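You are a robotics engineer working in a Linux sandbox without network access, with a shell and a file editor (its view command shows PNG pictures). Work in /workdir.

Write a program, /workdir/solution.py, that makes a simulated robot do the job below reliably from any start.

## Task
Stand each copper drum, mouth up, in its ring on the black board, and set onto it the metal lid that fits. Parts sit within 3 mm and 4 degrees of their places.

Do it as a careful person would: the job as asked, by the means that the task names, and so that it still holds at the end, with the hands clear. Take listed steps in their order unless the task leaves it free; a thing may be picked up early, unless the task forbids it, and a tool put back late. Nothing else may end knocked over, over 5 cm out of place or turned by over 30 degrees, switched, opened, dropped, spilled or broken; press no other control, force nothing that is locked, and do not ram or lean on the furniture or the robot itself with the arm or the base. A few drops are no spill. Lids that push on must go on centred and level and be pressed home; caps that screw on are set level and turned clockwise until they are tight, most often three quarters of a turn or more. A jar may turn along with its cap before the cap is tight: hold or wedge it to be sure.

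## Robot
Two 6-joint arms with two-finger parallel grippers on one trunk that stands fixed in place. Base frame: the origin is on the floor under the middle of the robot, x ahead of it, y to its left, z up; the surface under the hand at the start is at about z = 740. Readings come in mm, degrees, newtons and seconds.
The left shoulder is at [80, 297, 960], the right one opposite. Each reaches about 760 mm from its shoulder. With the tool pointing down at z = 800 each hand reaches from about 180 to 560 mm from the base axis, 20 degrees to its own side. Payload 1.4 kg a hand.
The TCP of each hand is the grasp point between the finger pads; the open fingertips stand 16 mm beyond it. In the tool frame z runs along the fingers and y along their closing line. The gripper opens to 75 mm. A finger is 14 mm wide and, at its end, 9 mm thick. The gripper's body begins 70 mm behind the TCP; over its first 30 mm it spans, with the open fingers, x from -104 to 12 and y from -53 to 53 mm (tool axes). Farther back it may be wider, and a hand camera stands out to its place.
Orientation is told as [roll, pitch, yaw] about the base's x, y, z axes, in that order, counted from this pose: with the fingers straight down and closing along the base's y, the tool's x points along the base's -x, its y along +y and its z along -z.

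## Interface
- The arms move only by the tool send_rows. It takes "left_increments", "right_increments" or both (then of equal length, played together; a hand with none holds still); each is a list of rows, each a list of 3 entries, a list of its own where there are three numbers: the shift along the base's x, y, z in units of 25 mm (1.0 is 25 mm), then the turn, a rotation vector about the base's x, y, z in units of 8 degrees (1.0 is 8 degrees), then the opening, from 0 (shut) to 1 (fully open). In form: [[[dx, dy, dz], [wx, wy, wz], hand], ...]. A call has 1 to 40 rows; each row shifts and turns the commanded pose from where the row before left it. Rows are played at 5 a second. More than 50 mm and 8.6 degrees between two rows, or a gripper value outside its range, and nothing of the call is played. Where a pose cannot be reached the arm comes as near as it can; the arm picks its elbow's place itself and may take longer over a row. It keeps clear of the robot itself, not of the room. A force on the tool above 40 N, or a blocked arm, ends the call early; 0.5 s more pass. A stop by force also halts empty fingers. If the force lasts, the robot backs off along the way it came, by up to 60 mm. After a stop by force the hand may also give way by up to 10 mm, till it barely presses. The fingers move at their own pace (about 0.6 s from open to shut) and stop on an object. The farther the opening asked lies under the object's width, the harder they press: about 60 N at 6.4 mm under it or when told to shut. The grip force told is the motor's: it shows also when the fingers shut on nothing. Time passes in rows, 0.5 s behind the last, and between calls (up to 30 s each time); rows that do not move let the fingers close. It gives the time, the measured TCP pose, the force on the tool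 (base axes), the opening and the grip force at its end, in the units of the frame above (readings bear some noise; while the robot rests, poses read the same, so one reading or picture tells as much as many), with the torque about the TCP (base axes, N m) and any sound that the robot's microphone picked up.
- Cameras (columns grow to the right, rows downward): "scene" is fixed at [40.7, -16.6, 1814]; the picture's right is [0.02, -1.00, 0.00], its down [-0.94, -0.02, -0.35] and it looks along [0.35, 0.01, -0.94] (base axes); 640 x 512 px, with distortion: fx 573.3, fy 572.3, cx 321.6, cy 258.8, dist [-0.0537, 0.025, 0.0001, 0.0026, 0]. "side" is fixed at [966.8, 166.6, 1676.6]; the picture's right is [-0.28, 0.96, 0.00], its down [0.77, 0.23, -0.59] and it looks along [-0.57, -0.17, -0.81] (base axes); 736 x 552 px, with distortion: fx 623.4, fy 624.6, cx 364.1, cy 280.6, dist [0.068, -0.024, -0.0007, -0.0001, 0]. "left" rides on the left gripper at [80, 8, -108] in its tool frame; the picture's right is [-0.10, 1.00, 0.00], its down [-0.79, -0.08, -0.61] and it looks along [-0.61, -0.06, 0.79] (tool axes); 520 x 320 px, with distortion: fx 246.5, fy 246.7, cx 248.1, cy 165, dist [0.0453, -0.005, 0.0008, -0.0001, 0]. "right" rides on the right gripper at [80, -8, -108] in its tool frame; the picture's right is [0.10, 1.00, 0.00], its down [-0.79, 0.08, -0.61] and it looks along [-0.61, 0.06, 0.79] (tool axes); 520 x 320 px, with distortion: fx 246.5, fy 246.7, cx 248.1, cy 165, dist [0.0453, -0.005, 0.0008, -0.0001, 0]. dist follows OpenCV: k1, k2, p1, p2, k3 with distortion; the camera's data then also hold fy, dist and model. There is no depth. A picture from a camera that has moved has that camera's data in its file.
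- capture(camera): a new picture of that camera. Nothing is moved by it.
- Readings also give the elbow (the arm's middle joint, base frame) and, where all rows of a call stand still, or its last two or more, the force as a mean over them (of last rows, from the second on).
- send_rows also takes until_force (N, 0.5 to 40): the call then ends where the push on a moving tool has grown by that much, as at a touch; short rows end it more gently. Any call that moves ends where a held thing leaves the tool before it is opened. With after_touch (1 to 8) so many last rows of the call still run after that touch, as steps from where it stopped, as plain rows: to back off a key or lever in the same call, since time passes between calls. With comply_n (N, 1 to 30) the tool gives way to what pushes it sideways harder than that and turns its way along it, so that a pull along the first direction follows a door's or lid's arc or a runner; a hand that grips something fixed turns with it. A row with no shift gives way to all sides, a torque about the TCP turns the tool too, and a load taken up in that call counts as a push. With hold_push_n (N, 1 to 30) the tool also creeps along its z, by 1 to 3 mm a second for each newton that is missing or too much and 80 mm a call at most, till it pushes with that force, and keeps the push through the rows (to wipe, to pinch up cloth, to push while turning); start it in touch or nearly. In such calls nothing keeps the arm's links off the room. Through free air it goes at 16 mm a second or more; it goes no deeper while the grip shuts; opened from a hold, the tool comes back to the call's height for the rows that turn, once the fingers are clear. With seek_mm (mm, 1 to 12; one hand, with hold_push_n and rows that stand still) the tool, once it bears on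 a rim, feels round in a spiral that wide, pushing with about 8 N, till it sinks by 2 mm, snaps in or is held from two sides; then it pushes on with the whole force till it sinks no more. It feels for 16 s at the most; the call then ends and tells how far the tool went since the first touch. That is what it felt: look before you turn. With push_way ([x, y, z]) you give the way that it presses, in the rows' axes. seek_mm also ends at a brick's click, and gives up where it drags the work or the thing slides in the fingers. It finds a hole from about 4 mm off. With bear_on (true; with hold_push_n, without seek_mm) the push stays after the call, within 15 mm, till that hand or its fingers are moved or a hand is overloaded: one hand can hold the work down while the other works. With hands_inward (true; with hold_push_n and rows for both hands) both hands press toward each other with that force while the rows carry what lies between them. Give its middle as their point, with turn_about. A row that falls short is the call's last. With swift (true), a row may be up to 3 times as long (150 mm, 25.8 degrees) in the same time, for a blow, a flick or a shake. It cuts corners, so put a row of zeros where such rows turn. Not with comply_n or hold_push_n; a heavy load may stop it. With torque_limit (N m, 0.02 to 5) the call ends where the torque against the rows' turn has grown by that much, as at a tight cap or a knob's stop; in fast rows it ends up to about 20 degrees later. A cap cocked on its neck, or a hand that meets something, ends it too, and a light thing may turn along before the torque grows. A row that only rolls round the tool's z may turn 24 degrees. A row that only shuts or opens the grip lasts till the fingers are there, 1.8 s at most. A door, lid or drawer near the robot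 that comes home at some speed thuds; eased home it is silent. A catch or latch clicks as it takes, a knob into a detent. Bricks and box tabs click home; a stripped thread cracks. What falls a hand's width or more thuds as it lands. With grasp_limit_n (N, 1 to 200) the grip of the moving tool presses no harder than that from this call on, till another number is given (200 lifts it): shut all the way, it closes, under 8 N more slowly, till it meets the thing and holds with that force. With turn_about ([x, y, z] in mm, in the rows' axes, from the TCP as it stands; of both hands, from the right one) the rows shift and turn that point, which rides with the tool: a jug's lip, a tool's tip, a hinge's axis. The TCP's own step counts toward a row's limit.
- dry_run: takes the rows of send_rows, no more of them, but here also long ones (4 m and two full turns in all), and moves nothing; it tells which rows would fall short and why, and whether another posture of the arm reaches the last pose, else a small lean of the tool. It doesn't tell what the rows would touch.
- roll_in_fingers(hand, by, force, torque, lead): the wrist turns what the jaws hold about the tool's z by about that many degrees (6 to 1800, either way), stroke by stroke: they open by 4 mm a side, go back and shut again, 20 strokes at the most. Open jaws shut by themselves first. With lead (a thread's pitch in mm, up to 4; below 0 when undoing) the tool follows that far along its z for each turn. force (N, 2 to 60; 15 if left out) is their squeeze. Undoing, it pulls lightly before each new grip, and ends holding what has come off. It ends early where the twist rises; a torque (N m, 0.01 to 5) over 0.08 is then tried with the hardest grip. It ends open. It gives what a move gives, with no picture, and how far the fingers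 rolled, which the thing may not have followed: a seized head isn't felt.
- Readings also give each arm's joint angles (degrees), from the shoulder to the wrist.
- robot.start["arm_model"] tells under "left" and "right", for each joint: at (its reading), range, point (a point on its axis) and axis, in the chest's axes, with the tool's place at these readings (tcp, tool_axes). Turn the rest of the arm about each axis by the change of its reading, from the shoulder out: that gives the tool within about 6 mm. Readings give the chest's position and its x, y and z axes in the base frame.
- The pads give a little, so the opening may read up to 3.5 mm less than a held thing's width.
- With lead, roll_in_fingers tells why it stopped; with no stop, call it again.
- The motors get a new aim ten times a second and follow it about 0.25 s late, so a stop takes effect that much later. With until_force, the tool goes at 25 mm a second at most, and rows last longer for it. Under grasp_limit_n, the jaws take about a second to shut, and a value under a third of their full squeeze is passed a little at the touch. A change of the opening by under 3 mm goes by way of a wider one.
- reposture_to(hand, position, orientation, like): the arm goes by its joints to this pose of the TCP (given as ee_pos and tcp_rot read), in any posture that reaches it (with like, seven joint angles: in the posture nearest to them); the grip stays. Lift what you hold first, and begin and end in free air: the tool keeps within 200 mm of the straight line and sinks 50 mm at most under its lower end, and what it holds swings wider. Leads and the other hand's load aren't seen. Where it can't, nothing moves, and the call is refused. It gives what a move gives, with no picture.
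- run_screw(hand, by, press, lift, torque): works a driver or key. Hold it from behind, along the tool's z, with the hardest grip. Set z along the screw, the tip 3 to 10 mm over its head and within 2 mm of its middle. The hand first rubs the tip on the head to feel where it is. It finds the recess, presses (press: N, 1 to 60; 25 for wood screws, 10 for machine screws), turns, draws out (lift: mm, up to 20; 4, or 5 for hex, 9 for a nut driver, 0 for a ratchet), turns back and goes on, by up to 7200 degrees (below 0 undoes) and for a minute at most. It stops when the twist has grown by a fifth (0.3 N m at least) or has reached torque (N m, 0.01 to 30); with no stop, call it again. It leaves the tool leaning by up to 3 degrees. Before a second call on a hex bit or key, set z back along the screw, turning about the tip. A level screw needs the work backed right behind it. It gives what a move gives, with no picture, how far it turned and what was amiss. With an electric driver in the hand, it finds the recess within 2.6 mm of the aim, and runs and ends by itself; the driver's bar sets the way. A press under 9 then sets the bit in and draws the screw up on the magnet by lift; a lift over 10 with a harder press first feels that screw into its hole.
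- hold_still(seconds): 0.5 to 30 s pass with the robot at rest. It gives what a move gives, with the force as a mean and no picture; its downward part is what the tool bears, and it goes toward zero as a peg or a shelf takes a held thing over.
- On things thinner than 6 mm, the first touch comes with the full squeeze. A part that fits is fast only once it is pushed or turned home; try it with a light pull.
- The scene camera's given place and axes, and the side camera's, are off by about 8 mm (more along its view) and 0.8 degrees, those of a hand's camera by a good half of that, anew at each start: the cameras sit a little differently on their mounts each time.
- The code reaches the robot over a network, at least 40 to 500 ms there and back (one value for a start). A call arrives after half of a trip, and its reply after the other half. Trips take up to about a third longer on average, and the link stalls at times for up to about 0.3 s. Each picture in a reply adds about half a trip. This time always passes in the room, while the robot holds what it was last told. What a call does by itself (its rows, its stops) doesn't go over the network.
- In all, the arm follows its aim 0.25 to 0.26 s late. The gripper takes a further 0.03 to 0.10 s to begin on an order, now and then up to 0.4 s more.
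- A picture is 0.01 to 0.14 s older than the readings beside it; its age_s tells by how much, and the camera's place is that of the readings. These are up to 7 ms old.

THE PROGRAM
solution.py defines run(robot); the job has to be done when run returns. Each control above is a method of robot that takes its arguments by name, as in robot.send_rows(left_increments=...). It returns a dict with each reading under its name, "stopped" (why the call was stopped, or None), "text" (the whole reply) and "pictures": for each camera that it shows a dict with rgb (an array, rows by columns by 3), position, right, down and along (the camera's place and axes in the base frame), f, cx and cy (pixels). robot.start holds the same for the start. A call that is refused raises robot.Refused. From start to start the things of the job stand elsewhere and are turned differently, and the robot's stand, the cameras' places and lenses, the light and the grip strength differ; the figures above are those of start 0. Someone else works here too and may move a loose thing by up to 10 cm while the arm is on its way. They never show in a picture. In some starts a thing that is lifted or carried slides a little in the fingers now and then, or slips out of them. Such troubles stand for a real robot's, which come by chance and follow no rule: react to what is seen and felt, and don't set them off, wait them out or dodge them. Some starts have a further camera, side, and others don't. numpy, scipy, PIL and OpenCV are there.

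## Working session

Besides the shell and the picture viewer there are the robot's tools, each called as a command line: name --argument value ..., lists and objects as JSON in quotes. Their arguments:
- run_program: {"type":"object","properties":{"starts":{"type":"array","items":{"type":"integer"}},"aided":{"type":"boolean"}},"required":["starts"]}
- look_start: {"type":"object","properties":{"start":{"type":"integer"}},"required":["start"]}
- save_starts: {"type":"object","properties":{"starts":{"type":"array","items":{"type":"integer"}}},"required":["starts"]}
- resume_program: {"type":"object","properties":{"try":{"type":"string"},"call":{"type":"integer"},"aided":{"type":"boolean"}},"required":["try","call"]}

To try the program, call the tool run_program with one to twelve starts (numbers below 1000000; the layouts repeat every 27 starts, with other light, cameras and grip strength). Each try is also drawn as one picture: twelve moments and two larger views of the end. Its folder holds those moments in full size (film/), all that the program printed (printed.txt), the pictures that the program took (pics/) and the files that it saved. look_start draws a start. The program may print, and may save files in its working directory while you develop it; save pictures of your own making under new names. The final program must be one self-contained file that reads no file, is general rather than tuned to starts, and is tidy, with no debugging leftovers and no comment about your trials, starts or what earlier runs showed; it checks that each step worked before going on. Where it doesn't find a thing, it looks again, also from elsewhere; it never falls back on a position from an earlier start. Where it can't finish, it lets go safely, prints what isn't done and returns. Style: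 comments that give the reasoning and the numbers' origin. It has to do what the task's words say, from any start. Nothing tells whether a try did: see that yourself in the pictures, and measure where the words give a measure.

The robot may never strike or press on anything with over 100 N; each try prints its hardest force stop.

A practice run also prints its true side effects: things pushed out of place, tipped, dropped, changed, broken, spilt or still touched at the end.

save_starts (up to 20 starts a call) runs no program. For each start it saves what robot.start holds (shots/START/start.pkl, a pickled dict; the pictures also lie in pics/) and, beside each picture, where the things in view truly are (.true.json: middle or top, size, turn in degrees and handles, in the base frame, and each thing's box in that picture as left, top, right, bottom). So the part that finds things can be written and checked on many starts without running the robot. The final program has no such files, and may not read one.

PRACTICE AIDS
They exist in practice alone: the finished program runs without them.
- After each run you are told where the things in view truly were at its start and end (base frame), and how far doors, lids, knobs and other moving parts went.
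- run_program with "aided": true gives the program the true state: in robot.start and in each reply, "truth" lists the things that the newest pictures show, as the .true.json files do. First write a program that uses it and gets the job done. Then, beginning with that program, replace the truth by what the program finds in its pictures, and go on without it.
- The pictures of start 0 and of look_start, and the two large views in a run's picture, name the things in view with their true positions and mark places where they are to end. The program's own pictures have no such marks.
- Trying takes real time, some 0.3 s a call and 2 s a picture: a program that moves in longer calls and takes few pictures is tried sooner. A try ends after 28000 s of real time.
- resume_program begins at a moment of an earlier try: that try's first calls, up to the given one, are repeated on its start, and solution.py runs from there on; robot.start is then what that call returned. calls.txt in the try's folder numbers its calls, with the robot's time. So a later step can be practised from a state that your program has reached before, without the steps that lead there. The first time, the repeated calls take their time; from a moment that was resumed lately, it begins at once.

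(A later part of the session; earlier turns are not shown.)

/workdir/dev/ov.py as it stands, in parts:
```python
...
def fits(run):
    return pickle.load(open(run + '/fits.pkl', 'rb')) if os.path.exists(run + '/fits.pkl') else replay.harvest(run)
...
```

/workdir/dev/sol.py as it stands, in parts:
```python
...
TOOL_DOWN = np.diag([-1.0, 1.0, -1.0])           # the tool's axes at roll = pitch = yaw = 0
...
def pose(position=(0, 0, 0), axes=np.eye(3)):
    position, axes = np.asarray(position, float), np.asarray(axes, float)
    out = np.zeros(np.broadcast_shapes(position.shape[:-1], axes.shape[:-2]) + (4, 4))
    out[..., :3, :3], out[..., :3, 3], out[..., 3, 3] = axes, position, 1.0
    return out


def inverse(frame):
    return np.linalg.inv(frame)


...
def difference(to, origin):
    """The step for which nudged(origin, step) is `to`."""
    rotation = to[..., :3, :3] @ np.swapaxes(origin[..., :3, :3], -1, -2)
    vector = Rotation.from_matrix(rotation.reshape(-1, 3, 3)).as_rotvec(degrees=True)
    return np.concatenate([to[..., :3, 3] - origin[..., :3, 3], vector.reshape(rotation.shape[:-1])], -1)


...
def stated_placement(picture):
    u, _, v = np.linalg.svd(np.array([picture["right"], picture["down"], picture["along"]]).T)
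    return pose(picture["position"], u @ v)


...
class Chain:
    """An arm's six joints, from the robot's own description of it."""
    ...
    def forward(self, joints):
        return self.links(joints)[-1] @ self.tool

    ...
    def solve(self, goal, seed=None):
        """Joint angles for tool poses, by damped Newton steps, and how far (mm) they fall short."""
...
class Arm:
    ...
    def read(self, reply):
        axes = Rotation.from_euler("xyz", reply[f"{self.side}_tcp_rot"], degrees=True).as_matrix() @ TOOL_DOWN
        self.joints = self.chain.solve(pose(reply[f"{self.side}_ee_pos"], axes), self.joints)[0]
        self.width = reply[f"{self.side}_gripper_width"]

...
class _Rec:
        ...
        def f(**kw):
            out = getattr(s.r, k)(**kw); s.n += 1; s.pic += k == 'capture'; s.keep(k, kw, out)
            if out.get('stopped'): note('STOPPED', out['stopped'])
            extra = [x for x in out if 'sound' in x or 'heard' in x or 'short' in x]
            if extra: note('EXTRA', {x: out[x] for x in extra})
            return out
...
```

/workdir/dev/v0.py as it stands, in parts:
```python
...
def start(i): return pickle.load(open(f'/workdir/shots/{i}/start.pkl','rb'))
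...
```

```bash
cd /workdir && ls -la runs/009_start0 runs/009_start0/* | head -40; tail -40 runs/008_start0/printed.txt; head -20 runs/008_start0/calls.txt; tail -3 runs/008_start0/calls.txt; python3 - <<'E'
import pickle
L=pickle.load(open('runs/008_start0/log.pkl','rb'))
print({k:(v if k not in('pictures','arm_model') else '..') for k,v in L[7][2].items()})
print(L[0][2]['arm_model']['left'])
E
```

```text
-rw-r--r-- 1 agent agent    2591 Jan  1  1970 runs/009_start0/calls.txt
-rw-r--r-- 1 agent agent 1169432 Jan  1  1970 runs/009_start0/film.png
-rw-r--r-- 1 agent agent    9159 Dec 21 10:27 runs/009_start0/printed.txt
-rw-r--r-- 1 agent agent     765 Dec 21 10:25 runs/009_start0/solution.py

runs/009_start0:
total 1180
drwxr-xr-x  4 agent agent    4096 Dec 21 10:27 .
drwxr-xr-x 10 agent agent    4096 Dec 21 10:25 ..
-rw-r--r--  1 agent agent    2591 Jan  1  1970 calls.txt
drwxr-xr-x  2 agent agent    4096 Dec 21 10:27 film
-rw-r--r--  1 agent agent 1169432 Jan  1  1970 film.png
drwxr-xr-x  2 agent agent    4096 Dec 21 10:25 pics
-rw-r--r--  1 agent agent    9159 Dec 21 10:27 printed.txt
-rw-r--r--  1 agent agent     765 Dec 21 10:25 solution.py

runs/009_start0/film:
total 2664
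drwxr-xr-x 2 agent agent   4096 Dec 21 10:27 .
drwxr-xr-x 4 agent agent   4096 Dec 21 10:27 ..
-rw-r--r-- 1 agent agent 230095 Jan  1  1970 00_0s.png
-rw-r--r-- 1 agent agent 223376 Jan  1  1970 01_10s.png
-rw-r--r-- 1 agent agent 223470 Jan  1  1970 02_21s.png
-rw-r--r-- 1 agent agent 223234 Jan  1  1970 03_31s.png
-rw-r--r-- 1 agent agent 223325 Jan  1  1970 04_42s.png
-rw-r--r-- 1 agent agent 223379 Jan  1  1970 05_52s.png
-rw-r--r-- 1 agent agent 223741 Jan  1  1970 06_64s.png
-rw-r--r-- 1 agent agent 223139 Jan  1  1970 07_74s.png
-rw-r--r-- 1 agent agent 223131 Jan  1  1970 08_86s.png
-rw-r--r-- 1 agent agent 222959 Jan  1  1970 09_97s.png
-rw-r--r-- 1 agent agent 223760 Jan  1  1970 10_110s.png
-rw-r--r-- 1 agent agent 231155 Jan  1  1970 11_117s.png

runs/009_start0/pics:
total 1356
drwxr-xr-x 2 agent agent   4096 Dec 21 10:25 .
drwxr-xr-x 4 agent agent   4096 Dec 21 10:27 ..
-rw-r--r-- 1 agent agent    274 Jan  1  1970 000_left.json
-rw-r--r-- 1 agent agent 217679 Jan  1  1970 000_left.png
-rw-r--r-- 1 agent agent    275 Jan  1  1970 000_right.json
[232 p 80]       mv r [ 561.1 -291.4  780.8] len 4.92 err [-1.8 -0.  -4.4 -0.   0.3 -0. ] F [2.0, -0.4, 0.8]
[233 p 80]       mv r [ 561.1 -291.4  780.8] len 4.75 err [ 3.3 -1.4  1.9 -0.  -0.6 -0.1] F [-7.5, 1.2, 1.0]
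[234 p 80]       mv r [ 561.1 -291.4  780.8] len 4.05 err [-2.   0.3 -1.1 -0.   0.2  0.3] F [0.0, 0.1, -1.0]
[235 p 80]       mv r [ 561.1 -291.4  780.8] len 2.33 err [-1.6  0.6 -1.4  0.   0.2 -0. ] F [-7.6, -1.5, 0.7]
[236 p 81]   see large lid 0.62 0.85 112 [-0.4  0.3 -0.2  0.   0.  -0. ]
[236 p 81]   miss [ 0.7 -1.5  0.9]
[237 p 81]   shut 30.7
[238 p 81]       mv r [ 559.8 -290.5  809.7] len 30.0 err [ 1.3 -1.   1.4 -0.  -0.3  0. ] F [-1.5, -0.7, -3.5]
[239 p 82]   held 0.74 0.91 111 30.7 [-0.4  0.  -0.2 -0.3 -0.  -0. ] tcp in part [-0.5 -0.5 40.3]
[240 p 82]       mv r [ 560.4 -291.3  881.3] len 70.25 err [ 1.9 -1.2  4.2 -0.2 -0.4 -0.1] F [11.2, -0.4, 0.2]
[241 p 82]       mv r [ 335.4 -160.6  884.3] len 262.45 err [ 1.  -0.6  3.2  0.2 -0.8 -0.2] F [5.6, 2.7, -1.7]
[242 p 83]   held 0.76 0.88 111 30.7 [ 0.   0.1  0.1  0.1 -0.6  0. ] tcp in part [-0.1 -0.6 40.2]
[242 p 83]   board 0.79 259 [-4.3  0.1 -2.8  0.3  0.   0.1]
[242 p 83]   OFFSET [ 5.4  0.1 39.7] 1.3 
[243 p 83]       mv r [ 331.9 -161.2  858.8] len 29.02 err [ 1.3 -0.   1.6 -0.2 -0.4  0.1] F [0.7, -0.2, 1.3]
[244 p 83]       mv r [ 331.9 -161.2  858.8] len 2.01 err [ 0.6 -0.  -0.6 -0.2 -0.2  0.1] F [0.8, 0.0, 0.4]
[245 p 84]   held 0.76 0.9 111 30.7 [-0.  -0.   0.   0.3  0.4  0. ] tcp in part [-0.3 -0.3 40.2]
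[245 p 84]   board 0.77 236 [-4.4  0.4 -2.4  0.2 -0.1  0. ]
[245 p 84]   OFFSET [ 1.4 -0.5  9.9] 0.4 
[246 p 84]       mv r [ 330.9 -160.4  859.4] len 2.04 err [ 0.7 -0.2  1.6  0.2 -0.5  0.1] F [3.0, 0.2, -2.8]
[247 p 84]       mv r [ 330.9 -160.4  859.4] len 1.74 err [-0.6  0.5 -0.9 -0.1 -0.1  0. ] F [-2.4, -1.9, -0.7]
[248 p 84]       mv r [ 330.9 -160.4  859.4] len 1.2 err [-0.8  0.4 -1.3  0.2  0.1 -0.1] F [-2.7, -1.2, -1.7]
[249 p 84]       mv r [ 330.9 -160.4  859.4] len 1.56 err [-0.1  0.1 -1.1 -0.1  0.   0.1] F [-4.2, -2.7, -1.6]
[250 p 85]   held 0.79 0.93 111 30.7 [ 0.   0.   0.  -0.1 -0.2  0. ] tcp in part [-0.2 -0.4 40.2]
[250 p 85]   board 0.76 240 [-4.3 -1.1 -2.6 -0.  -0.   0. ]
[250 p 85]   OFFSET [-0.1  1.   9.9] 0.3 
[251 p 85]       mv r [ 331.4 -161.6  845.6] len 12.94 err [ 1.   1.3  3.9 -0.1 -0.1 -0.2] F [1.3, 1.3, 3.6]
[252 p 86]   held 0.84 0.95 111 30.7 [ 0.  -0.  -0.   0.   0.1  0. ] tcp in part [-0.3 -0.3 40.2]
[252 p 86]   board 0.78 218 [-3.1 -0.8 -2.7  0.1 -0.1 -0.1]
[252 p 86]   OFFSET [0.5 1.1 1.2] 0.2 lowered
[255 p 86]       mv r [ 332.4 -159.7  889.8] len 40.0 err [-1.7 -1.1 -1.9 -0.2  0.5  0.1] F [1.3, 0.9, -1.6]
[256 p 87]   board 0.84 296 [-3.9 -1.1 -2.4  0.1 -0.1 -0.1]
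[256 p 87]   INSPECT large lid 0.91 [0.5 1.1 1.2] 0.5
[257 p 87]       mv r [ 330.7 -160.9  905. ] len 17.0 err [-0.5 -0.3 -0.4  0.1 -0.   0. ] F [-1.4, -0.7, -2.4]
[258 p 87]       mv r [ 137.3 -537.7 1000. ] len 433.73 err [ 3.7 -0.2  0.7 -0.5 -0.1  0. ] F [1.1, -1.5, -0.3]
[260 p 89]   confirm small lid 0.94 [-1.  -0.7  2.1  0.1 -0.2 -0. ]
[260 p 89]   confirm medium lid 0.94 [-1.4 -0.7  2.2 -0.   0.  -0. ]
[260 p 89]   confirm large lid 0.94 [-0.6 -0.2 -0.6 -0.4  0.3  0. ]
All drums stand in their rings with their lids on.
cpu 54.822963852
1 1.2 s hold_still
2 1.4 s capture
3 2.4 s reposture_to
4 3.6 s hold_still
5 3.8 s capture
6 4.9 s reposture_to
7 9.2 s send_rows
8 13.5 s send_rows
9 13.8 s capture
10 14.1 s capture
11 21.6 s send_rows
12 21.9 s capture
13 24.1 s send_rows
14 24.3 s capture
15 27.4 s send_rows
16 27.6 s capture
17 31.4 s send_rows
18 31.6 s capture
19 37.7 s send_rows
20 46.3 s send_rows
258 460.4 s send_rows
259 460.6 s capture
260 460.9 s capture
{'stopped': None, 'text': "time_s: 9.2\nleft_ee_pos: [136.2, 534.6, 995.5]\nleft_tcp_rot: [-0.1, 0.9, 71.9]\nleft_wrist_force: [0.3, -1.0, -0.1]\nleft_torque: [-0.01, 0.02, 0.05]\nleft_gripper_width: 75.0\nleft_grasp_force: 0.1\nleft_joint angles: [-72.0, 4.9, 0.0, 96.1, 79.9, 89.9, -0.1]\nleft_elbow: [74.3, 342.0, 1220.7]\nright_ee_pos: [304.9, -384.3, 960.1]\nright_tcp_rot: [-0.1, 0.6, -0.2]\nright_wrist_force: [-0.1, -1.1, 0.0]\nright_torque: [0.0, 0.02, 0.03]\nright_gripper_width: 75.1\nright_grasp_force: 0.0\nright_joint angles: [-16.2, 6.9, 0.0, 101.9, 71.7, 90.2, -16.0]\nright_elbow: [108.5, -312.9, 1222.5]\nleft joints allow a turn about the tool's z of: [120.0, -120.0]\nchest position: [0.1, 0.1, 960.0]\nchest axes: [[1.0, 0.0, 0.0], [0.0, 1.0, 0.0], [0.0, 0.0, 1.0]]", 'time_s': 9.2, 'left_ee_pos':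 [136.2, 534.6, 995.5], 'left_tcp_rot': [-0.1, 0.9, 71.9], 'left_wrist_force': [0.3, -1.0, -0.1], 'left_torque': [-0.01, 0.02, 0.05], 'left_gripper_width': 75.0, 'left_grasp_force': 0.1, 'left_joint angles': [-72.0, 4.9, 0.0, 96.1, 79.9, 89.9, -0.1], 'left_elbow': [74.3, 342.0, 1220.7], 'right_ee_pos': [304.9, -384.3, 960.1], 'right_tcp_rot': [-0.1, 0.6, -0.2], 'right_wrist_force': [-0.1, -1.1, 0.0], 'right_torque': [0.0, 0.02, 0.03], 'right_gripper_width': 75.1, 'right_grasp_force': 0.0, 'right_joint angles': [-16.2, 6.9, 0.0, 101.9, 71.7, 90.2, -16.0], 'right_elbow': [108.5, -312.9, 1222.5], "left joints allow a turn about the tool's z of": [120.0, -120.0], 'chest position': [0.1, 0.1, 960.0], 'chest axes': [[1.0, 0.0, 0.0], [0.0, 1.0, 0.0], [0.0, 0.0, 1.0]], 'pictures': '..'}
{'at': [8.27, 2.84, 0.0, 94.87, 82.17, 90.42, 8.16], 'range': [[-148.0, 173.0], [-88.0, 118.0], [0.0, 0.0], [2.0, 175.0], [-88.0, 88.0], [2.0, 178.0], [-118.0, 118.0]], 'point': [[60.0, 300.0, -40.9], [79.8, 297.1, 0.0], [79.8, 297.1, 0.0], [92.8, 295.2, 263.7], [341.0, 259.1, 290.2], [380.2, 253.4, 216.3], [341.2, 259.4, 180.9]], 'axis': [[0.0, 0.0, -1.0], [0.1439, 0.9896, 0.0], [0.0, 0.0, 0.0], [0.1439, 0.9896, 0.0], [0.1439, 0.9896, 0.0], [0.9896, -0.1439, 0.002], [-0.003, -0.007, 1.0]], 'slides': [False, False, False, False, False, False, False], 'tcp': [297.6, 260.4, 49.8], 'tool_axes': [[-1.0, 0.002, -0.003], [0.002, 1.0, 0.007], [0.003, 0.007, -1.0]]}
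```

View /workdir/runs/008_start0/film.png

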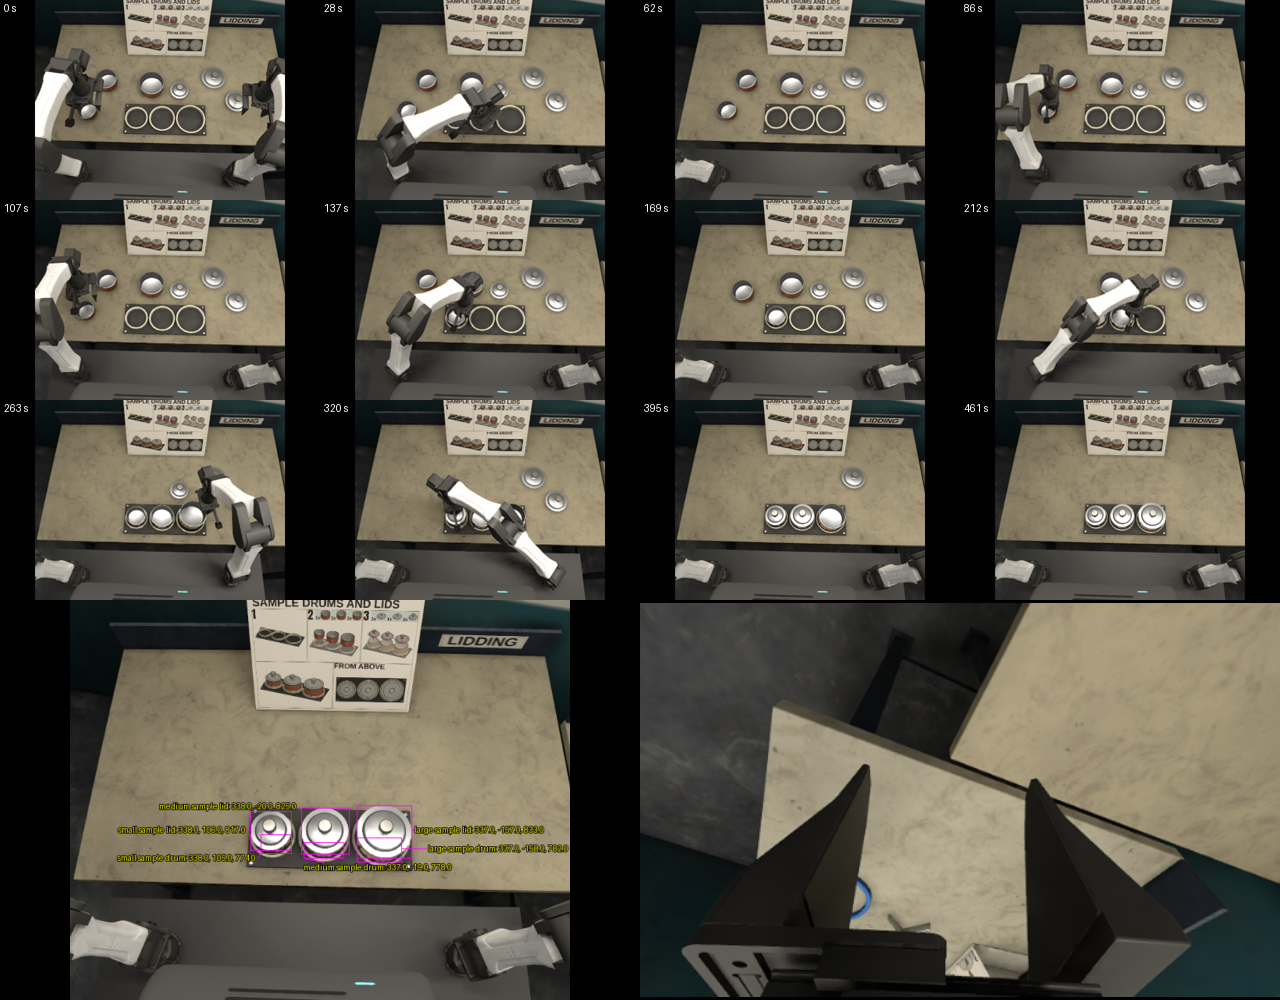

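```bash
cd /workdir && cat runs/009_start0/solution.py; cat runs/009_start0/printed.txt | cut -c1-220 | head -90; wc solution.py
```

```text
import numpy as np
def run(robot):
    for yaw, lean in ((-120, 0), (-45, 0)):
        p = np.array([375., -610, 840])
        r = robot.reposture_to(hand='right', position=list(p), orientation=[0, lean, yaw])
        u = np.array([1, -1, 0]) / 2 ** .5
        for step, n in [(8, 3)] * 4 + [(3, 3)] * 12 + [(0, 5)] * 2 + [(-3, 3)] * 12 + [(-8, 3)] * 3:
            rows = [[list(u * step / n / 25), [0, 0, 0], 1]] * n + [[[0, 0, 0], [0, 0, 0], 1]]
            d = robot.dry_run(right_increments=rows)
            r = robot.send_rows(right_increments=rows); p += u * step
            print(step, p.round(1), (np.array(r['right_ee_pos']) - p).round(1), r['right_tcp_rot'], r['right_joint angles'], r['stopped'], d['text'].replace('\n', ' ')[:150])
    import pickle
8 [ 380.7 -615.7  840. ] [-0.9 -1.3  2.7] [0.5, -0.4, -119.6] [-49.9, 47.6, 0.0, 68.7, 63.2, 90.2, 69.7] None every row is in reach
8 [ 386.3 -621.3  840. ] [-1.3 -1.6  2.8] [0.5, -0.4, -119.7] [-49.9, 49.8, 0.0, 64.8, 64.9, 90.2, 69.8] None every row is in reach
8 [ 392. -627.  840.] [-1.3 -0.9  3.4] [0.5, -0.4, -119.7] [-49.8, 51.8, 0.0, 61.0, 66.6, 90.2, 69.9] None every row is in reach
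8 [ 397.6 -632.6  840. ] [-0.8 -1.7  3.6] [0.5, -0.4, -119.7] [-49.7, 54.4, 0.0, 56.0, 68.9, 90.2, 70.0] None every row is in reach
3 [ 399.7 -634.7  840. ] [-0.6 -2.3  3.6] [0.5, -0.4, -119.7] [-49.7, 55.6, 0.0, 53.8, 70.0, 90.2, 70.0] None every row is in reach
3 [ 401.9 -636.9  840. ] [-1.3 -1.4  3.8] [0.5, -0.4, -119.6] [-49.7, 56.3, 0.0, 52.4, 70.7, 90.2, 70.0] None every row is in reach
3 [ 404. -639.  840.] [-1.1 -1.6  4.4] [0.6, -0.5, -119.7] [-49.6, 57.3, 0.0, 50.5, 71.5, 90.2, 70.0] None every row is in reach
3 [ 406.1 -641.1  840. ] [-0.8 -2.   5.1] [0.5, -0.4, -119.7] [-49.6, 58.7, 0.0, 47.7, 73.0, 90.2, 70.0] None every row is in reach
3 [ 408.2 -643.2  840. ] [-1.4 -1.7  3.9] [0.5, -0.4, -119.6] [-49.6, 59.7, 0.0, 46.1, 73.6, 90.2, 70.0] None every row is in reach
3 [ 410.4 -645.4  840. ] [-1.5 -1.8  4.1] [0.5, -0.4, -119.7] [-49.6, 60.8, 0.0, 43.8, 74.7, 90.2, 70.0] None every row is in reach
3 [ 412.5 -647.5  840. ] [-0.6 -1.9  4.2] [0.6, -0.4, -119.7] [-49.5, 62.5, 0.0, 40.6, 76.2, 90.2, 70.1] None every row is in reach
3 [ 414.6 -649.6  840. ] [-0.4 -2.1  4.3] [0.6, -0.4, -119.7] [-49.5, 64.0, 0.0, 37.6, 77.7, 90.2, 70.2] None every row is in reach
3 [ 416.7 -651.7  840. ] [-1.2 -1.6  3.7] [0.5, -0.4, -119.7] [-49.5, 65.3, 0.0, 35.2, 78.8, 90.2, 70.2] None every row is in reach
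3 [ 418.8 -653.8  840. ] [-1.3 -2.2  5.5] [0.6, -0.5, -119.7] [-49.5, 67.4, 0.0, 30.8, 81.1, 90.2, 70.2] None every row is in reach
3 [ 421. -656.  840.] [  6.8 -11.6   4.9] [3.4, -1.5, -119.7] [-49.5, 69.8, 0.0, 26.1, 80.4, 90.2, 70.2] None every row is in reach
3 [ 423.1 -658.1  840. ] [ 13.9 -19.5 -13.6] [4.9, -2.0, -119.8] [-49.4, 75.6, 0.0, 18.7, 80.4, 90.2, 70.2] None every row is in reach
0 [ 423.1 -658.1  840. ] [ 17.  -23.1  -6.3] [6.3, -2.5, -119.8] [-49.4, 76.0, 0.0, 16.2, 81.0, 90.2, 70.2] None every row is in reach
0 [ 423.1 -658.1  840. ] [ 17.  -23.1  -6.3] [6.3, -2.5, -119.8] [-49.4, 76.0, 0.0, 16.2, 81.0, 90.2, 70.3] None every row is in reach
-3 [ 421. -656.  840.] [ 11.7 -15.9 -14.5] [3.6, -1.5, -119.7] [-49.4, 73.4, 0.0, 23.3, 79.4, 90.2, 70.3] None every row is in reach
-3 [ 418.8 -653.8  840. ] [-0.  -2.2 -4.9] [-0.1, -0.2, -119.7] [-49.4, 69.7, 0.0, 28.6, 81.7, 90.2, 70.3] None every row is in reach
-3 [ 416.7 -651.7  840. ] [-2.7  1.  -6.4] [-1.2, 0.2, -119.7] [-49.4, 67.9, 0.0, 32.6, 80.7, 90.2, 70.3] None every row is in reach
-3 [ 414.6 -649.6  840. ] [-2.2  0.5 -7. ] [-1.2, 0.2, -119.7] [-49.5, 66.6, 0.0, 35.2, 79.4, 90.2, 70.3] None every row is in reach
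-3 [ 412.5 -647.5  840. ] [-2.  -0.1 -8. ] [-1.2, 0.2, -119.7] [-49.5, 65.2, 0.0, 38.3, 77.7, 90.2, 70.2] None every row is in reach
-3 [ 410.4 -645.4  840. ] [-2.1  0.9 -8. ] [-1.1, 0.2, -119.7] [-49.5, 63.2, 0.0, 42.0, 75.8, 90.2, 70.3] None every row is in reach
-3 [ 408.2 -643.2  840. ] [-2.5  1.3 -7.9] [-1.2, 0.2, -119.7] [-49.5, 61.7, 0.0, 45.1, 74.5, 90.2, 70.2] None every row is in reach
-3 [ 406.1 -641.1  840. ] [-1.7  1.5 -8. ] [-1.2, 0.2, -119.7] [-49.4, 60.7, 0.0, 47.0, 73.5, 90.2, 70.3] None every row is in reach
-3 [ 404. -639.  840.] [-2.3  1.5 -7.4] [-1.1, 0.2, -119.8] [-49.5, 59.3, 0.0, 49.6, 72.3, 90.2, 70.2] None every row is in reach
-3 [ 401.9 -636.9  840. ] [-1.2  1.4 -6.9] [-1.1, 0.2, -119.7] [-49.5, 58.4, 0.0, 51.0, 71.7, 90.2, 70.3] None every row is in reach
-3 [ 399.7 -634.7  840. ] [-1.8  0.9 -7.6] [-1.1, 0.2, -119.8] [-49.6, 57.3, 0.0, 53.3, 70.5, 90.2, 70.2] None every row is in reach
-3 [ 397.6 -632.6  840. ] [-1.2  1.1 -6.6] [-1.1, 0.2, -119.8] [-49.5, 56.4, 0.0, 54.8, 69.9, 90.2, 70.2] None every row is in reach
-8 [ 392. -627.  840.] [-1.6  1.8 -6.5] [-1.1, 0.2, -119.8] [-49.6, 53.6, 0.0, 60.0, 67.5, 90.2, 70.2] None every row is in reach
-8 [ 386.3 -621.3  840. ] [ 0.3  0.9 -5.6] [-1.0, 0.2, -119.8] [-49.6, 51.8, 0.0, 63.1, 66.1, 90.2, 70.2] None every row is in reach
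-8 [ 380.7 -615.7  840. ] [ 0.3  1.2 -5.6] [-1.0, 0.2, -119.9] [-49.6, 49.6, 0.0, 67.2, 64.3, 90.2, 70.2] None every row is in reach
8 [ 380.7 -615.7  840. ] [ 0.7 -1.6  3.3] [-0.1, -0.5, -45.6] [-44.7, 57.2, 0.0, 50.9, 71.4, 90.1, 1.0] None every row is in reach
8 [ 386.3 -621.3  840. ] [ 0.4 -1.   4.8] [-0.1, -0.5, -45.6] [-44.7, 59.8, 0.0, 45.5, 74.1, 90.1, 1.0] None every row is in reach
8 [ 392. -627.  840.] [ 0.4 -1.3  5.3] [-0.1, -0.6, -45.6] [-44.7, 63.7, 0.0, 38.1, 77.7, 90.1, 0.9] None every row is in reach
8 [ 397.6 -632.6  840. ] [ 4.7 -5.6  2.2] [-0.1, -1.9, -45.6] [-44.7, 69.0, 0.0, 28.1, 81.0, 90.1, 0.9] None every row is in reach
3 [ 399.7 -634.7  840. ] [ 21.  -22.4  -8. ] [0.0, -7.0, -45.6] [-44.7, 73.0, 0.0, 21.8, 78.1, 90.1, 0.9] None every row is in reach
3 [ 401.9 -636.9  840. ] [ 19.  -20.2 -10.2] [0.0, -6.7, -45.5] [-44.7, 74.6, 0.0, 19.2, 79.5, 90.1, 0.8] None every row is in reach
3 [ 404. -639.  840.] [ 17.6 -17.7 -10.1] [0.0, -6.7, -45.4] [-44.6, 75.7, 0.0, 16.9, 80.6, 90.1, 0.8] None right hand would fall short: row 2 (row 2: joint 4 at its end (1 is at the shoulder); short by 3.0 mm and 0.0 de
3 [ 406.1 -641.1  840. ] [ 13.8 -13.8 -13. ] [-0.1, -5.9, -45.4] [-44.6, 77.0, 0.0, 15.1, 82.0, 90.1, 0.8] None every row is in reach
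3 [ 408.2 -643.2  840. ] [  2.   -2.4 -13.6] [-0.1, -2.7, -45.3] [-44.6, 78.0, 0.0, 13.4, 85.8, 90.1, 0.7] None every row is in reach
3 [ 410.4 -645.4  840. ] [ -6.6   6.5 -20.3] [-0.1, 0.0, -45.3] [-44.6, 79.4, 0.0, 12.6, 88.0, 90.1, 0.7] None every row is in reach
3 [ 412.5 -647.5  840. ] [ -9.2   8.1 -10.8] [-0.1, -0.5, -45.3] [-44.7, 78.0, 0.0, 13.2, 88.3, 90.1, 0.6] None every row is in reach
3 [ 414.6 -649.6  840. ] [-11.3  10.2 -10.7] [-0.1, -0.5, -45.3] [-44.7, 78.0, 0.0, 13.2, 88.3, 90.1, 0.6] None every row is in reach
3 [ 416.7 -651.7  840. ] [-13.1  12.3 -12.6] [-0.1, -0.5, -45.3] [-44.7, 78.3, 0.0, 12.9, 88.2, 90.1, 0.6] None every row is in reach
3 [ 418.8 -653.8  840. ] [-15.2  14.4 -12.5] [-0.1, -0.5, -45.3] [-44.7, 78.3, 0.0, 13.0, 88.2, 90.1, 0.6] None right hand would fall short: row 1 (row 1: joint 4 at its end (1 is at the shoulder); short by 3.0 mm and 0.
3 [ 421. -656.  840.] [-17.3  16.9 -10.9] [-0.1, -0.6, -45.2] [-44.6, 78.0, 0.0, 13.3, 88.2, 90.1, 0.6] None every row is in reach
3 [ 423.1 -658.1  840. ] [-18.4  18.5 -10.4] [-0.1, -0.8, -45.3] [-44.6, 77.8, 0.0, 13.5, 87.9, 90.1, 0.7] None right hand would fall short: row 1 (row 1: joint 4 at its end (1 is at the shoulder); short by 3.0 mm and 0.
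0 [ 423.1 -658.1  840. ] [-18.3  18.5 -10.3] [-0.1, -0.8, -45.3] [-44.6, 77.8, 0.0, 13.5, 87.9, 90.1, 0.7] None every row is in reach
0 [ 423.1 -658.1  840. ] [-18.3  18.5 -10.2] [-0.1, -0.8, -45.2] [-44.6, 77.7, 0.0, 13.5, 87.9, 90.1, 0.7] None every row is in reach
-3 [ 421. -656.  840.] [-15.7  15.7  -6.7] [-0.1, -1.3, -45.3] [-44.6, 76.5, 0.0, 15.2, 87.0, 90.1, 0.7] None every row is in reach
-3 [ 418.8 -653.8  840. ] [-11.4  11.3   9. ] [-0.1, -4.0, -45.2] [-44.6, 68.1, 0.0, 28.0, 79.8, 90.1, 0.7] None every row is in reach
-3 [ 416.7 -651.7  840. ] [-17.3  17.4  -8.8] [-0.1, -0.6, -45.2] [-44.6, 69.0, 0.0, 30.8, 79.6, 90.1, 0.7] None every row is in reach
-3 [ 414.6 -649.6  840. ] [-16.7  16.8  -9.5] [-0.1, -0.6, -45.2] [-44.6, 67.5, 0.0, 34.0, 77.9, 90.1, 0.7] None every row is in reach
-3 [ 412.5 -647.5  840. ] [-15.9  16.6  -9.7] [-0.1, -0.6, -45.2] [-44.6, 66.1, 0.0, 36.8, 76.6, 90.1, 0.7] None every row is in reach
-3 [ 410.4 -645.4  840. ] [-16.   16.6  -9.5] [-0.1, -0.7, -45.2] [-44.6, 64.3, 0.0, 40.1, 74.9, 90.1, 0.7] None every row is in reach
-3 [ 408.2 -643.2  840. ] [-16.   16.2  -8.9] [-0.1, -0.7, -45.2] [-44.6, 62.9, 0.0, 42.8, 73.6, 90.1, 0.7] None every row is in reach
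-3 [ 406.1 -641.1  840. ] [-16.1  16.3  -9.3] [-0.1, -0.7, -45.2] [-44.6, 61.6, 0.0, 45.4, 72.3, 90.1, 0.7] None every row is in reach
-3 [ 404. -639.  840.] [-16.8  17.3  -8.8] [-0.1, -0.7, -45.2] [-44.5, 60.0, 0.0, 48.2, 71.1, 90.1, 0.7] None every row is in reach
-3 [ 401.9 -636.9  840. ] [-15.9  16.8  -9.4] [-0.1, -0.6, -45.2] [-44.5, 59.3, 0.0, 49.8, 70.3, 90.1, 0.7] None every row is in reach
-3 [ 399.7 -634.7  840. ] [-15.9  15.7  -8.5] [-0.1, -0.8, -45.2] [-44.6, 58.3, 0.0, 51.5, 69.5, 90.1, 0.7] None every row is in reach
-3 [ 397.6 -632.6  840. ] [-16.   16.4  -9.3] [-0.1, -0.6, -45.2] [-44.5, 57.2, 0.0, 53.6, 68.5, 90.1, 0.7] None every row is in reach
-8 [ 392. -627.  840.] [-16.   16.5  -9.8] [-0.1, -0.7, -45.2] [-44.5, 54.6, 0.0, 58.7, 66.0, 90.1, 0.7] None every row is in reach
-8 [ 386.3 -621.3  840. ] [-15.5  15.9  -9. ] [-0.1, -0.7, -45.2] [-44.5, 52.3, 0.0, 62.7, 64.2, 90.1, 0.7] None every row is in reach
-8 [ 380.7 -615.7  840. ] [-15.4  16.3  -7.7] [-0.1, -0.8, -45.2] [-44.5, 50.0, 0.0, 66.7, 62.5, 90.1, 0.7] None every row is in reach
 1173  7542 62775 solution.py
```

```bash
cd /workdir && cat dev/chk.py; grep -n "PLAN\|Taking\|STOP" runs/008_start5/printed.txt | cut -c1-200
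```

```text
import sys, pickle, numpy as np
sys.path.insert(0, 'dev')
from sol import *
np.set_printoptions(suppress=True, linewidth=220, precision=2, formatter={'float': lambda x: f"{x:6.2f}"})
L = pickle.load(open(sys.argv[1] + '/log.pkl', 'rb')); side = sys.argv[2]; a, b = map(int, sys.argv[3:5])
ch = Chain(L[0][2], side); cmd = None; t0 = 0
def P(p, r): return pose(p, Rotation.from_euler("xyz", r, degrees=True).as_matrix() @ TOOL_DOWN)
for i, (k, kw, o) in enumerate(L):
    if k == 'reposture_to' and kw['hand'] == side: cmd = P(kw['position'], kw['orientation'])
    if k == 'send_rows' and side + '_increments' in kw:
        mn = 180
        for r in kw[side + '_increments']:
            cmd = nudged(cmd, np.r_[np.array(r[0]) * 25, np.array(r[1]) * 8])
            if a <= i <= b: mn = min(mn, ch.solve(cmd)[0][2])
        q = np.delete(o[side + '_joint angles'], 2)
        if a <= i <= b: print(i, len(kw[side + '_increments']), f"{o['time_s'] - t0:.1f}s", 'q', q, 'aim-q', ch.solve(cmd, q)[0] - q, 'cart', difference(cmd, P(o[side + '_ee_pos'], o[side + '_tcp_rot'])), f'min elbow {mn:.0f}', [x for x in o['text'].split('\n') if not x.startswith(('left', 'right', 'chest', 'time'))])
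    t0 = o.get('time_s', t0)
30:[ 30 p 14] PLAN small drum left [378.8 139.3 740. ] [-8.5 44.5 48. ] lean 0 -30.0 -10.0 0.4 None
79:[ 65 p 25] PLAN medium drum left [587.2   5.9 740. ] [-3.  51.5 56. ] lean 25 10.0 -40.0 19.3 [440.  20. 740.]
83:Taking stock again: the medium drum is no longer where it was.
92:[ 72 p 28] PLAN medium drum left [655.3  49.2 740. ] [  0.3 -51.5  56. ] lean 40 -40.0 -40.0 40.1 [440.  20. 740.]
127:[100 p 37] PLAN medium drum right [440.  20. 740.] [ -8.5 -51.5  56. ] lean 0 10.0 10.0 0.3 None
175:[133 p 48] PLAN large drum right [ 519.5 -170.9  740. ] [ -8.5 -59.5  64. ] lean 0 -10.0 -10.0 0.1 None
214:[159 p 58] PLAN small lid right [ 502.  -321.5  740. ] [ 0.  0. 41.] lean 0 0.0 10.0 0.1 None
265:[194 p 70] PLAN medium lid right [ 417.9 -650.4  740. ] [ 0.  0. 41.] lean 0 -120.0 10.0 1.4 None
284:[210 p 74] STOPPED stopped in row 1 (right hand): the held thing left the tool; the commanded pose is now the measured one
285:Taking stock again: the right arm was stopped: stopped in row 1 (right hand): the held thing left the tool; the commanded pose is now the measured one.
293:[217 p 76] PLAN medium lid right [ 425.7 -661.1  740. ] [ 0.  0. 41.] lean 0 50.0 10.0 1.9 None
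426:Taking stock again: the medium lid does not go home.
436:[323 p 98] PLAN medium drum right [ 359.7 -235.1  740. ] [-8.5 51.5 56. ] lean 0 -30.0 -40.0 7.2 None
440:Taking stock again: the medium drum is no longer where it was.
449:[330 p101] PLAN medium drum right [ 359.1 -235.1  740. ] [-8.5 51.5 56. ] lean 0 -30.0 -40.0 7.2 None
453:Taking stock again: the medium drum is no longer where it was.
462:[337 p104] PLAN medium drum right [ 358.8 -235.4  740. ] [-8.5 51.5 56. ] lean 0 -30.0 -40.0 7.2 None
466:Taking stock again: the medium drum is no longer where it was.
475:[344 p107] PLAN medium drum right [ 358.4 -235.1  740. ] [-8.5 51.5 56. ] lean 0 -30.0 -40.0 7.2 None
479:Taking stock again: the medium drum is no longer where it was.
488:[351 p110] PLAN medium drum right [ 358.4 -235.1  740. ] [-8.5 51.5 56. ] lean 0 -30.0 -40.0 7.2 None
492:Taking stock again: the medium drum is no longer where it was.
501:[358 p113] PLAN medium drum right [ 358.6 -235.3  740. ] [-8.5 51.5 56. ] lean 0 -30.0 -40.0 7.2 None
503:[360 p113] STOPPED stopped in row 3 (right hand): the force on the tool passed its limit at 40 N (the readings are from after the stop); the commanded pose is now the measured one
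504:Taking stock again: the right arm was stopped: stopped in row 3 (right hand): the force on the tool passed its limit at 40 N (the readings are from after the stop); the commanded pose is now the m
512:[365 p115] PLAN medium drum right [ 358.6 -235.3  740. ] [-8.5 51.5 56. ] lean 0 -30.0 -40.0 7.2 None
516:Taking stock again: the medium drum is no longer where it was.
525:[372 p118] PLAN medium drum right [ 358.3 -235.3  740. ] [-8.5 51.5 56. ] lean 0 -30.0 -40.0 7.2 None
529:Taking stock again: the medium drum is no longer where it was.
538:[379 p121] PLAN medium drum right [ 358.1 -235.1  740. ] [-8.5 51.5 56. ] lean 0 -30.0 -40.0 7.2 None
542:Taking stock again: the medium drum is no longer where it was.
551:[386 p124] PLAN medium drum right [ 358.  -235.1  740. ] [-8.5 51.5 56. ] lean 0 -30.0 -40.0 7.2 None
555:Taking stock again: the medium drum is no longer where it was.
564:[393 p127] PLAN medium drum right [ 358.1 -235.1  740. ] [-8.5 51.5 56. ] lean 0 -30.0 -40.0 7.2 None
568:Taking stock again: the medium drum is no longer where it was.
577:[400 p130] PLAN medium drum right [ 358.1 -235.5  740. ] [-8.5 51.5 56. ] lean 0 -30.0 -40.0 7.2 None
581:Taking stock again: the medium drum is no longer where it was.
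```

```bash
cd /workdir && cat > /tmp/j.py <<'E'
import sys, pickle, numpy as np, glob
sys.path.insert(0, 'dev')
from sol import *
np.set_printoptions(suppress=True, linewidth=220, precision=2, formatter={'float': lambda x: f"{x:6.2f}"})
def P(p, r): return pose(p, Rotation.from_euler("xyz", r, degrees=True).as_matrix() @ TOOL_DOWN)
for run in ('008_start0','008_start5','007_start5'):
  L = pickle.load(open(f'runs/{run}/log.pkl', 'rb'))
  for side in ('left','right'):
    ch = Chain(L[0][2], side); D=[];Q=[];C=[]; prev=None; mounts=[]
    for k,kw,o in L:
        if k=='send_rows' and side+'_increments' in kw:
            q=np.delete(o[side+'_joint angles'],2); T=P(o[side+'_ee_pos'],o[side+'_tcp_rot'])
            D.append(difference(T,ch.forward(q))); Q.append(ch.solve(T,q)[0]-q); prev=T
        if k=='capture' and kw['camera']==side and prev is not None:
            mounts.append(inverse(prev)@stated_placement(o['pictures'][side])); keys=list(o)
    D=np.array(D);Q=np.array(Q);M=difference(np.array(mounts),mounts[0])
    print(run,side,'pose-fk mean',D.mean(0),'std',D.std(0),'\n   q',Q.mean(0),Q.std(0),'\n   mount std',M.std(0),'max',np.abs(M-np.median(M,0)).max(0))
print(keys)
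E
OMP_NUM_THREADS=1 python3 /tmp/j.py; python3 - <<'E'
import pickle,json,glob
print([('side' in pickle.load(open(f'/workdir/shots/{i}/start.pkl','rb'))['pictures']) for i in range(40)])
print(open(glob.glob('/workdir/shots/0/pics/*scene.true.json')[0]).read()[:2500])
E
```

```text
008_start0 left pose-fk mean [ -0.06  -0.07   0.07  -0.00  -0.01   0.01] std [  0.28   0.25   0.23   0.05   0.06   0.05] 
   q [  0.00  -0.02   0.01  -0.00  -0.00   0.02] [  0.04   0.04   0.07   0.06   0.04   0.04] 
   mount std [  0.25   0.13   0.28   0.05   0.05   0.03] max [  0.57   0.28   1.26   0.20   0.21   0.06]
008_start0 right pose-fk mean [  0.02  -0.05  -0.01   0.00  -0.01   0.00] std [  0.24   0.25   0.25   0.04   0.06   0.05] 
   q [ -0.01  -0.01   0.02  -0.02   0.00  -0.01] [  0.03   0.06   0.10   0.07   0.04   0.04] 
   mount std [  0.26   0.30   0.17   0.04   0.04   0.04] max [  0.52   0.92   0.61   0.08   0.18   0.09]
008_start5 left pose-fk mean [  0.03   0.10  -0.06   0.01  -0.00   0.01] std [  0.23   0.24   0.28   0.05   0.05   0.06] 
   q [ -0.01  -0.01   0.03  -0.02   0.01  -0.00] [  0.03   0.08   0.12   0.09   0.04   0.05] 
   mount std [  0.34   0.33   0.19   0.03   0.05   0.03] max [  0.95   1.05   0.46   0.06   0.16   0.06]
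008_start5 right pose-fk mean [  0.11   0.10   0.03  -0.00  -0.01   0.01] std [  0.24   0.21   0.22   0.05   0.05   0.05] 
   q [  0.02   0.02  -0.04   0.01  -0.00   0.01] [  0.04   0.05   0.08   0.06   0.04   0.04] 
   mount std [  0.32   0.33   0.19   0.03   0.03   0.04] max [  1.16   1.24   0.42   0.06   0.08   0.12]
007_start5 left pose-fk mean [ -0.03   0.19  -0.02   0.02   0.01   0.01] std [  0.25   0.27   0.33   0.04   0.05   0.05] 
   q [ -0.02  -0.00   0.01   0.01   0.01  -0.02] [  0.03   0.07   0.10   0.08   0.04   0.04] 
   mount std [  0.53   0.28   0.28   0.03   0.03   0.03] max [  0.93   0.64   0.56   0.05   0.06   0.06]
007_start5 right pose-fk mean [  0.10   0.13   0.01   0.00  -0.02   0.01] std [  0.24   0.23   0.20   0.05   0.06   0.05] 
   q [  0.02   0.01  -0.02  -0.01   0.00   0.01] [  0.05   0.05   0.07   0.06   0.04   0.05] 
   mount std [  0.27   0.23   0.16   0.03   0.03   0.03] max [  1.37   0.57   0.55   0.07   0.07   0.06]
['stopped', 'text', 'taken', 'pictures']
[True, True, True, True, True, True, True, True, True, True, True, True, True, True, True, True, True, True, True, True, True, True, True, True, True, True, True, True, True, True, True, True, True, True, True, True, True, True, True, True]
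{"time_s": 0.0, "things": [{"name": "small sample drum", "centre": [364.0, 347.0, 766.0], "size": [93.0, 93.0, 52.0], "yaw": -102.0, "tilt": 0, "foot_top_z": [740.0, 792.0], "box": [107, 261, 160, 308]}, {"name": "small sample lid", "centre": [494.0, -105.0, 764.0], "size": [97.0, 97.0, 49.0], "yaw": -90.0, "tilt": 0, "foot_top_z": [740.0, 789.0], "handles": [[494.0, -105.0, 781.0]], "box": [346, 209, 394, 253]}, {"name": "medium sample drum", "centre": [527.0, 267.0, 770.0], "size": [107.0, 107.0, 60.0], "yaw": 7.0, "tilt": 0, "foot_top_z": [740.0, 800.0], "box": [155, 177, 212, 235]}, {"name": "medium sample lid", "centre": [439.0, -393.0, 764.0], "size": [111.0, 111.0, 49.0], "yaw": 138.0, "tilt": 0, "foot_top_z": [740.0, 789.0], "handles": [[439.0, -393.0, 781.0]], "box": [486, 233, 532, 285]}, {"name": "large sample drum", "centre": [505.0, 37.0, 774.0], "size": [123.0, 123.0, 68.0], "yaw": -90.0, "tilt": 0, "foot_top_z": [740.0, 808.0], "box": [267, 183, 330, 250]}, {"name": "large sample lid", "centre": [569.0, -285.0, 764.0], "size": [127.0, 127.0, 49.0], "yaw": -172.0, "tilt": 0, "foot_top_z": [740.0, 789.0], "handles": [[569.0, -285.0, 781.0]], "box": [426, 172, 488, 227]}]}
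```

```bash
cd /workdir && OMP_NUM_THREADS=1 python3 - <<'E'
import sys; sys.path.insert(0,'dev')
import ov, cv2, numpy as np
F=ov.fits('runs/008_start0')
sel=[f for f in F if f['call'] in (160,175,252,256) and 'lid' in f['name']]
ims=[cv2.resize(cv2.imread(f['file']),None,fx=1.6,fy=1.6,interpolation=cv2.INTER_CUBIC) for f in sel]
cv2.imwrite('/tmp/m.png',np.vstack([np.hstack(ims[:2]),np.hstack(ims[2:4])]))
E
```

```text
(no output)
```

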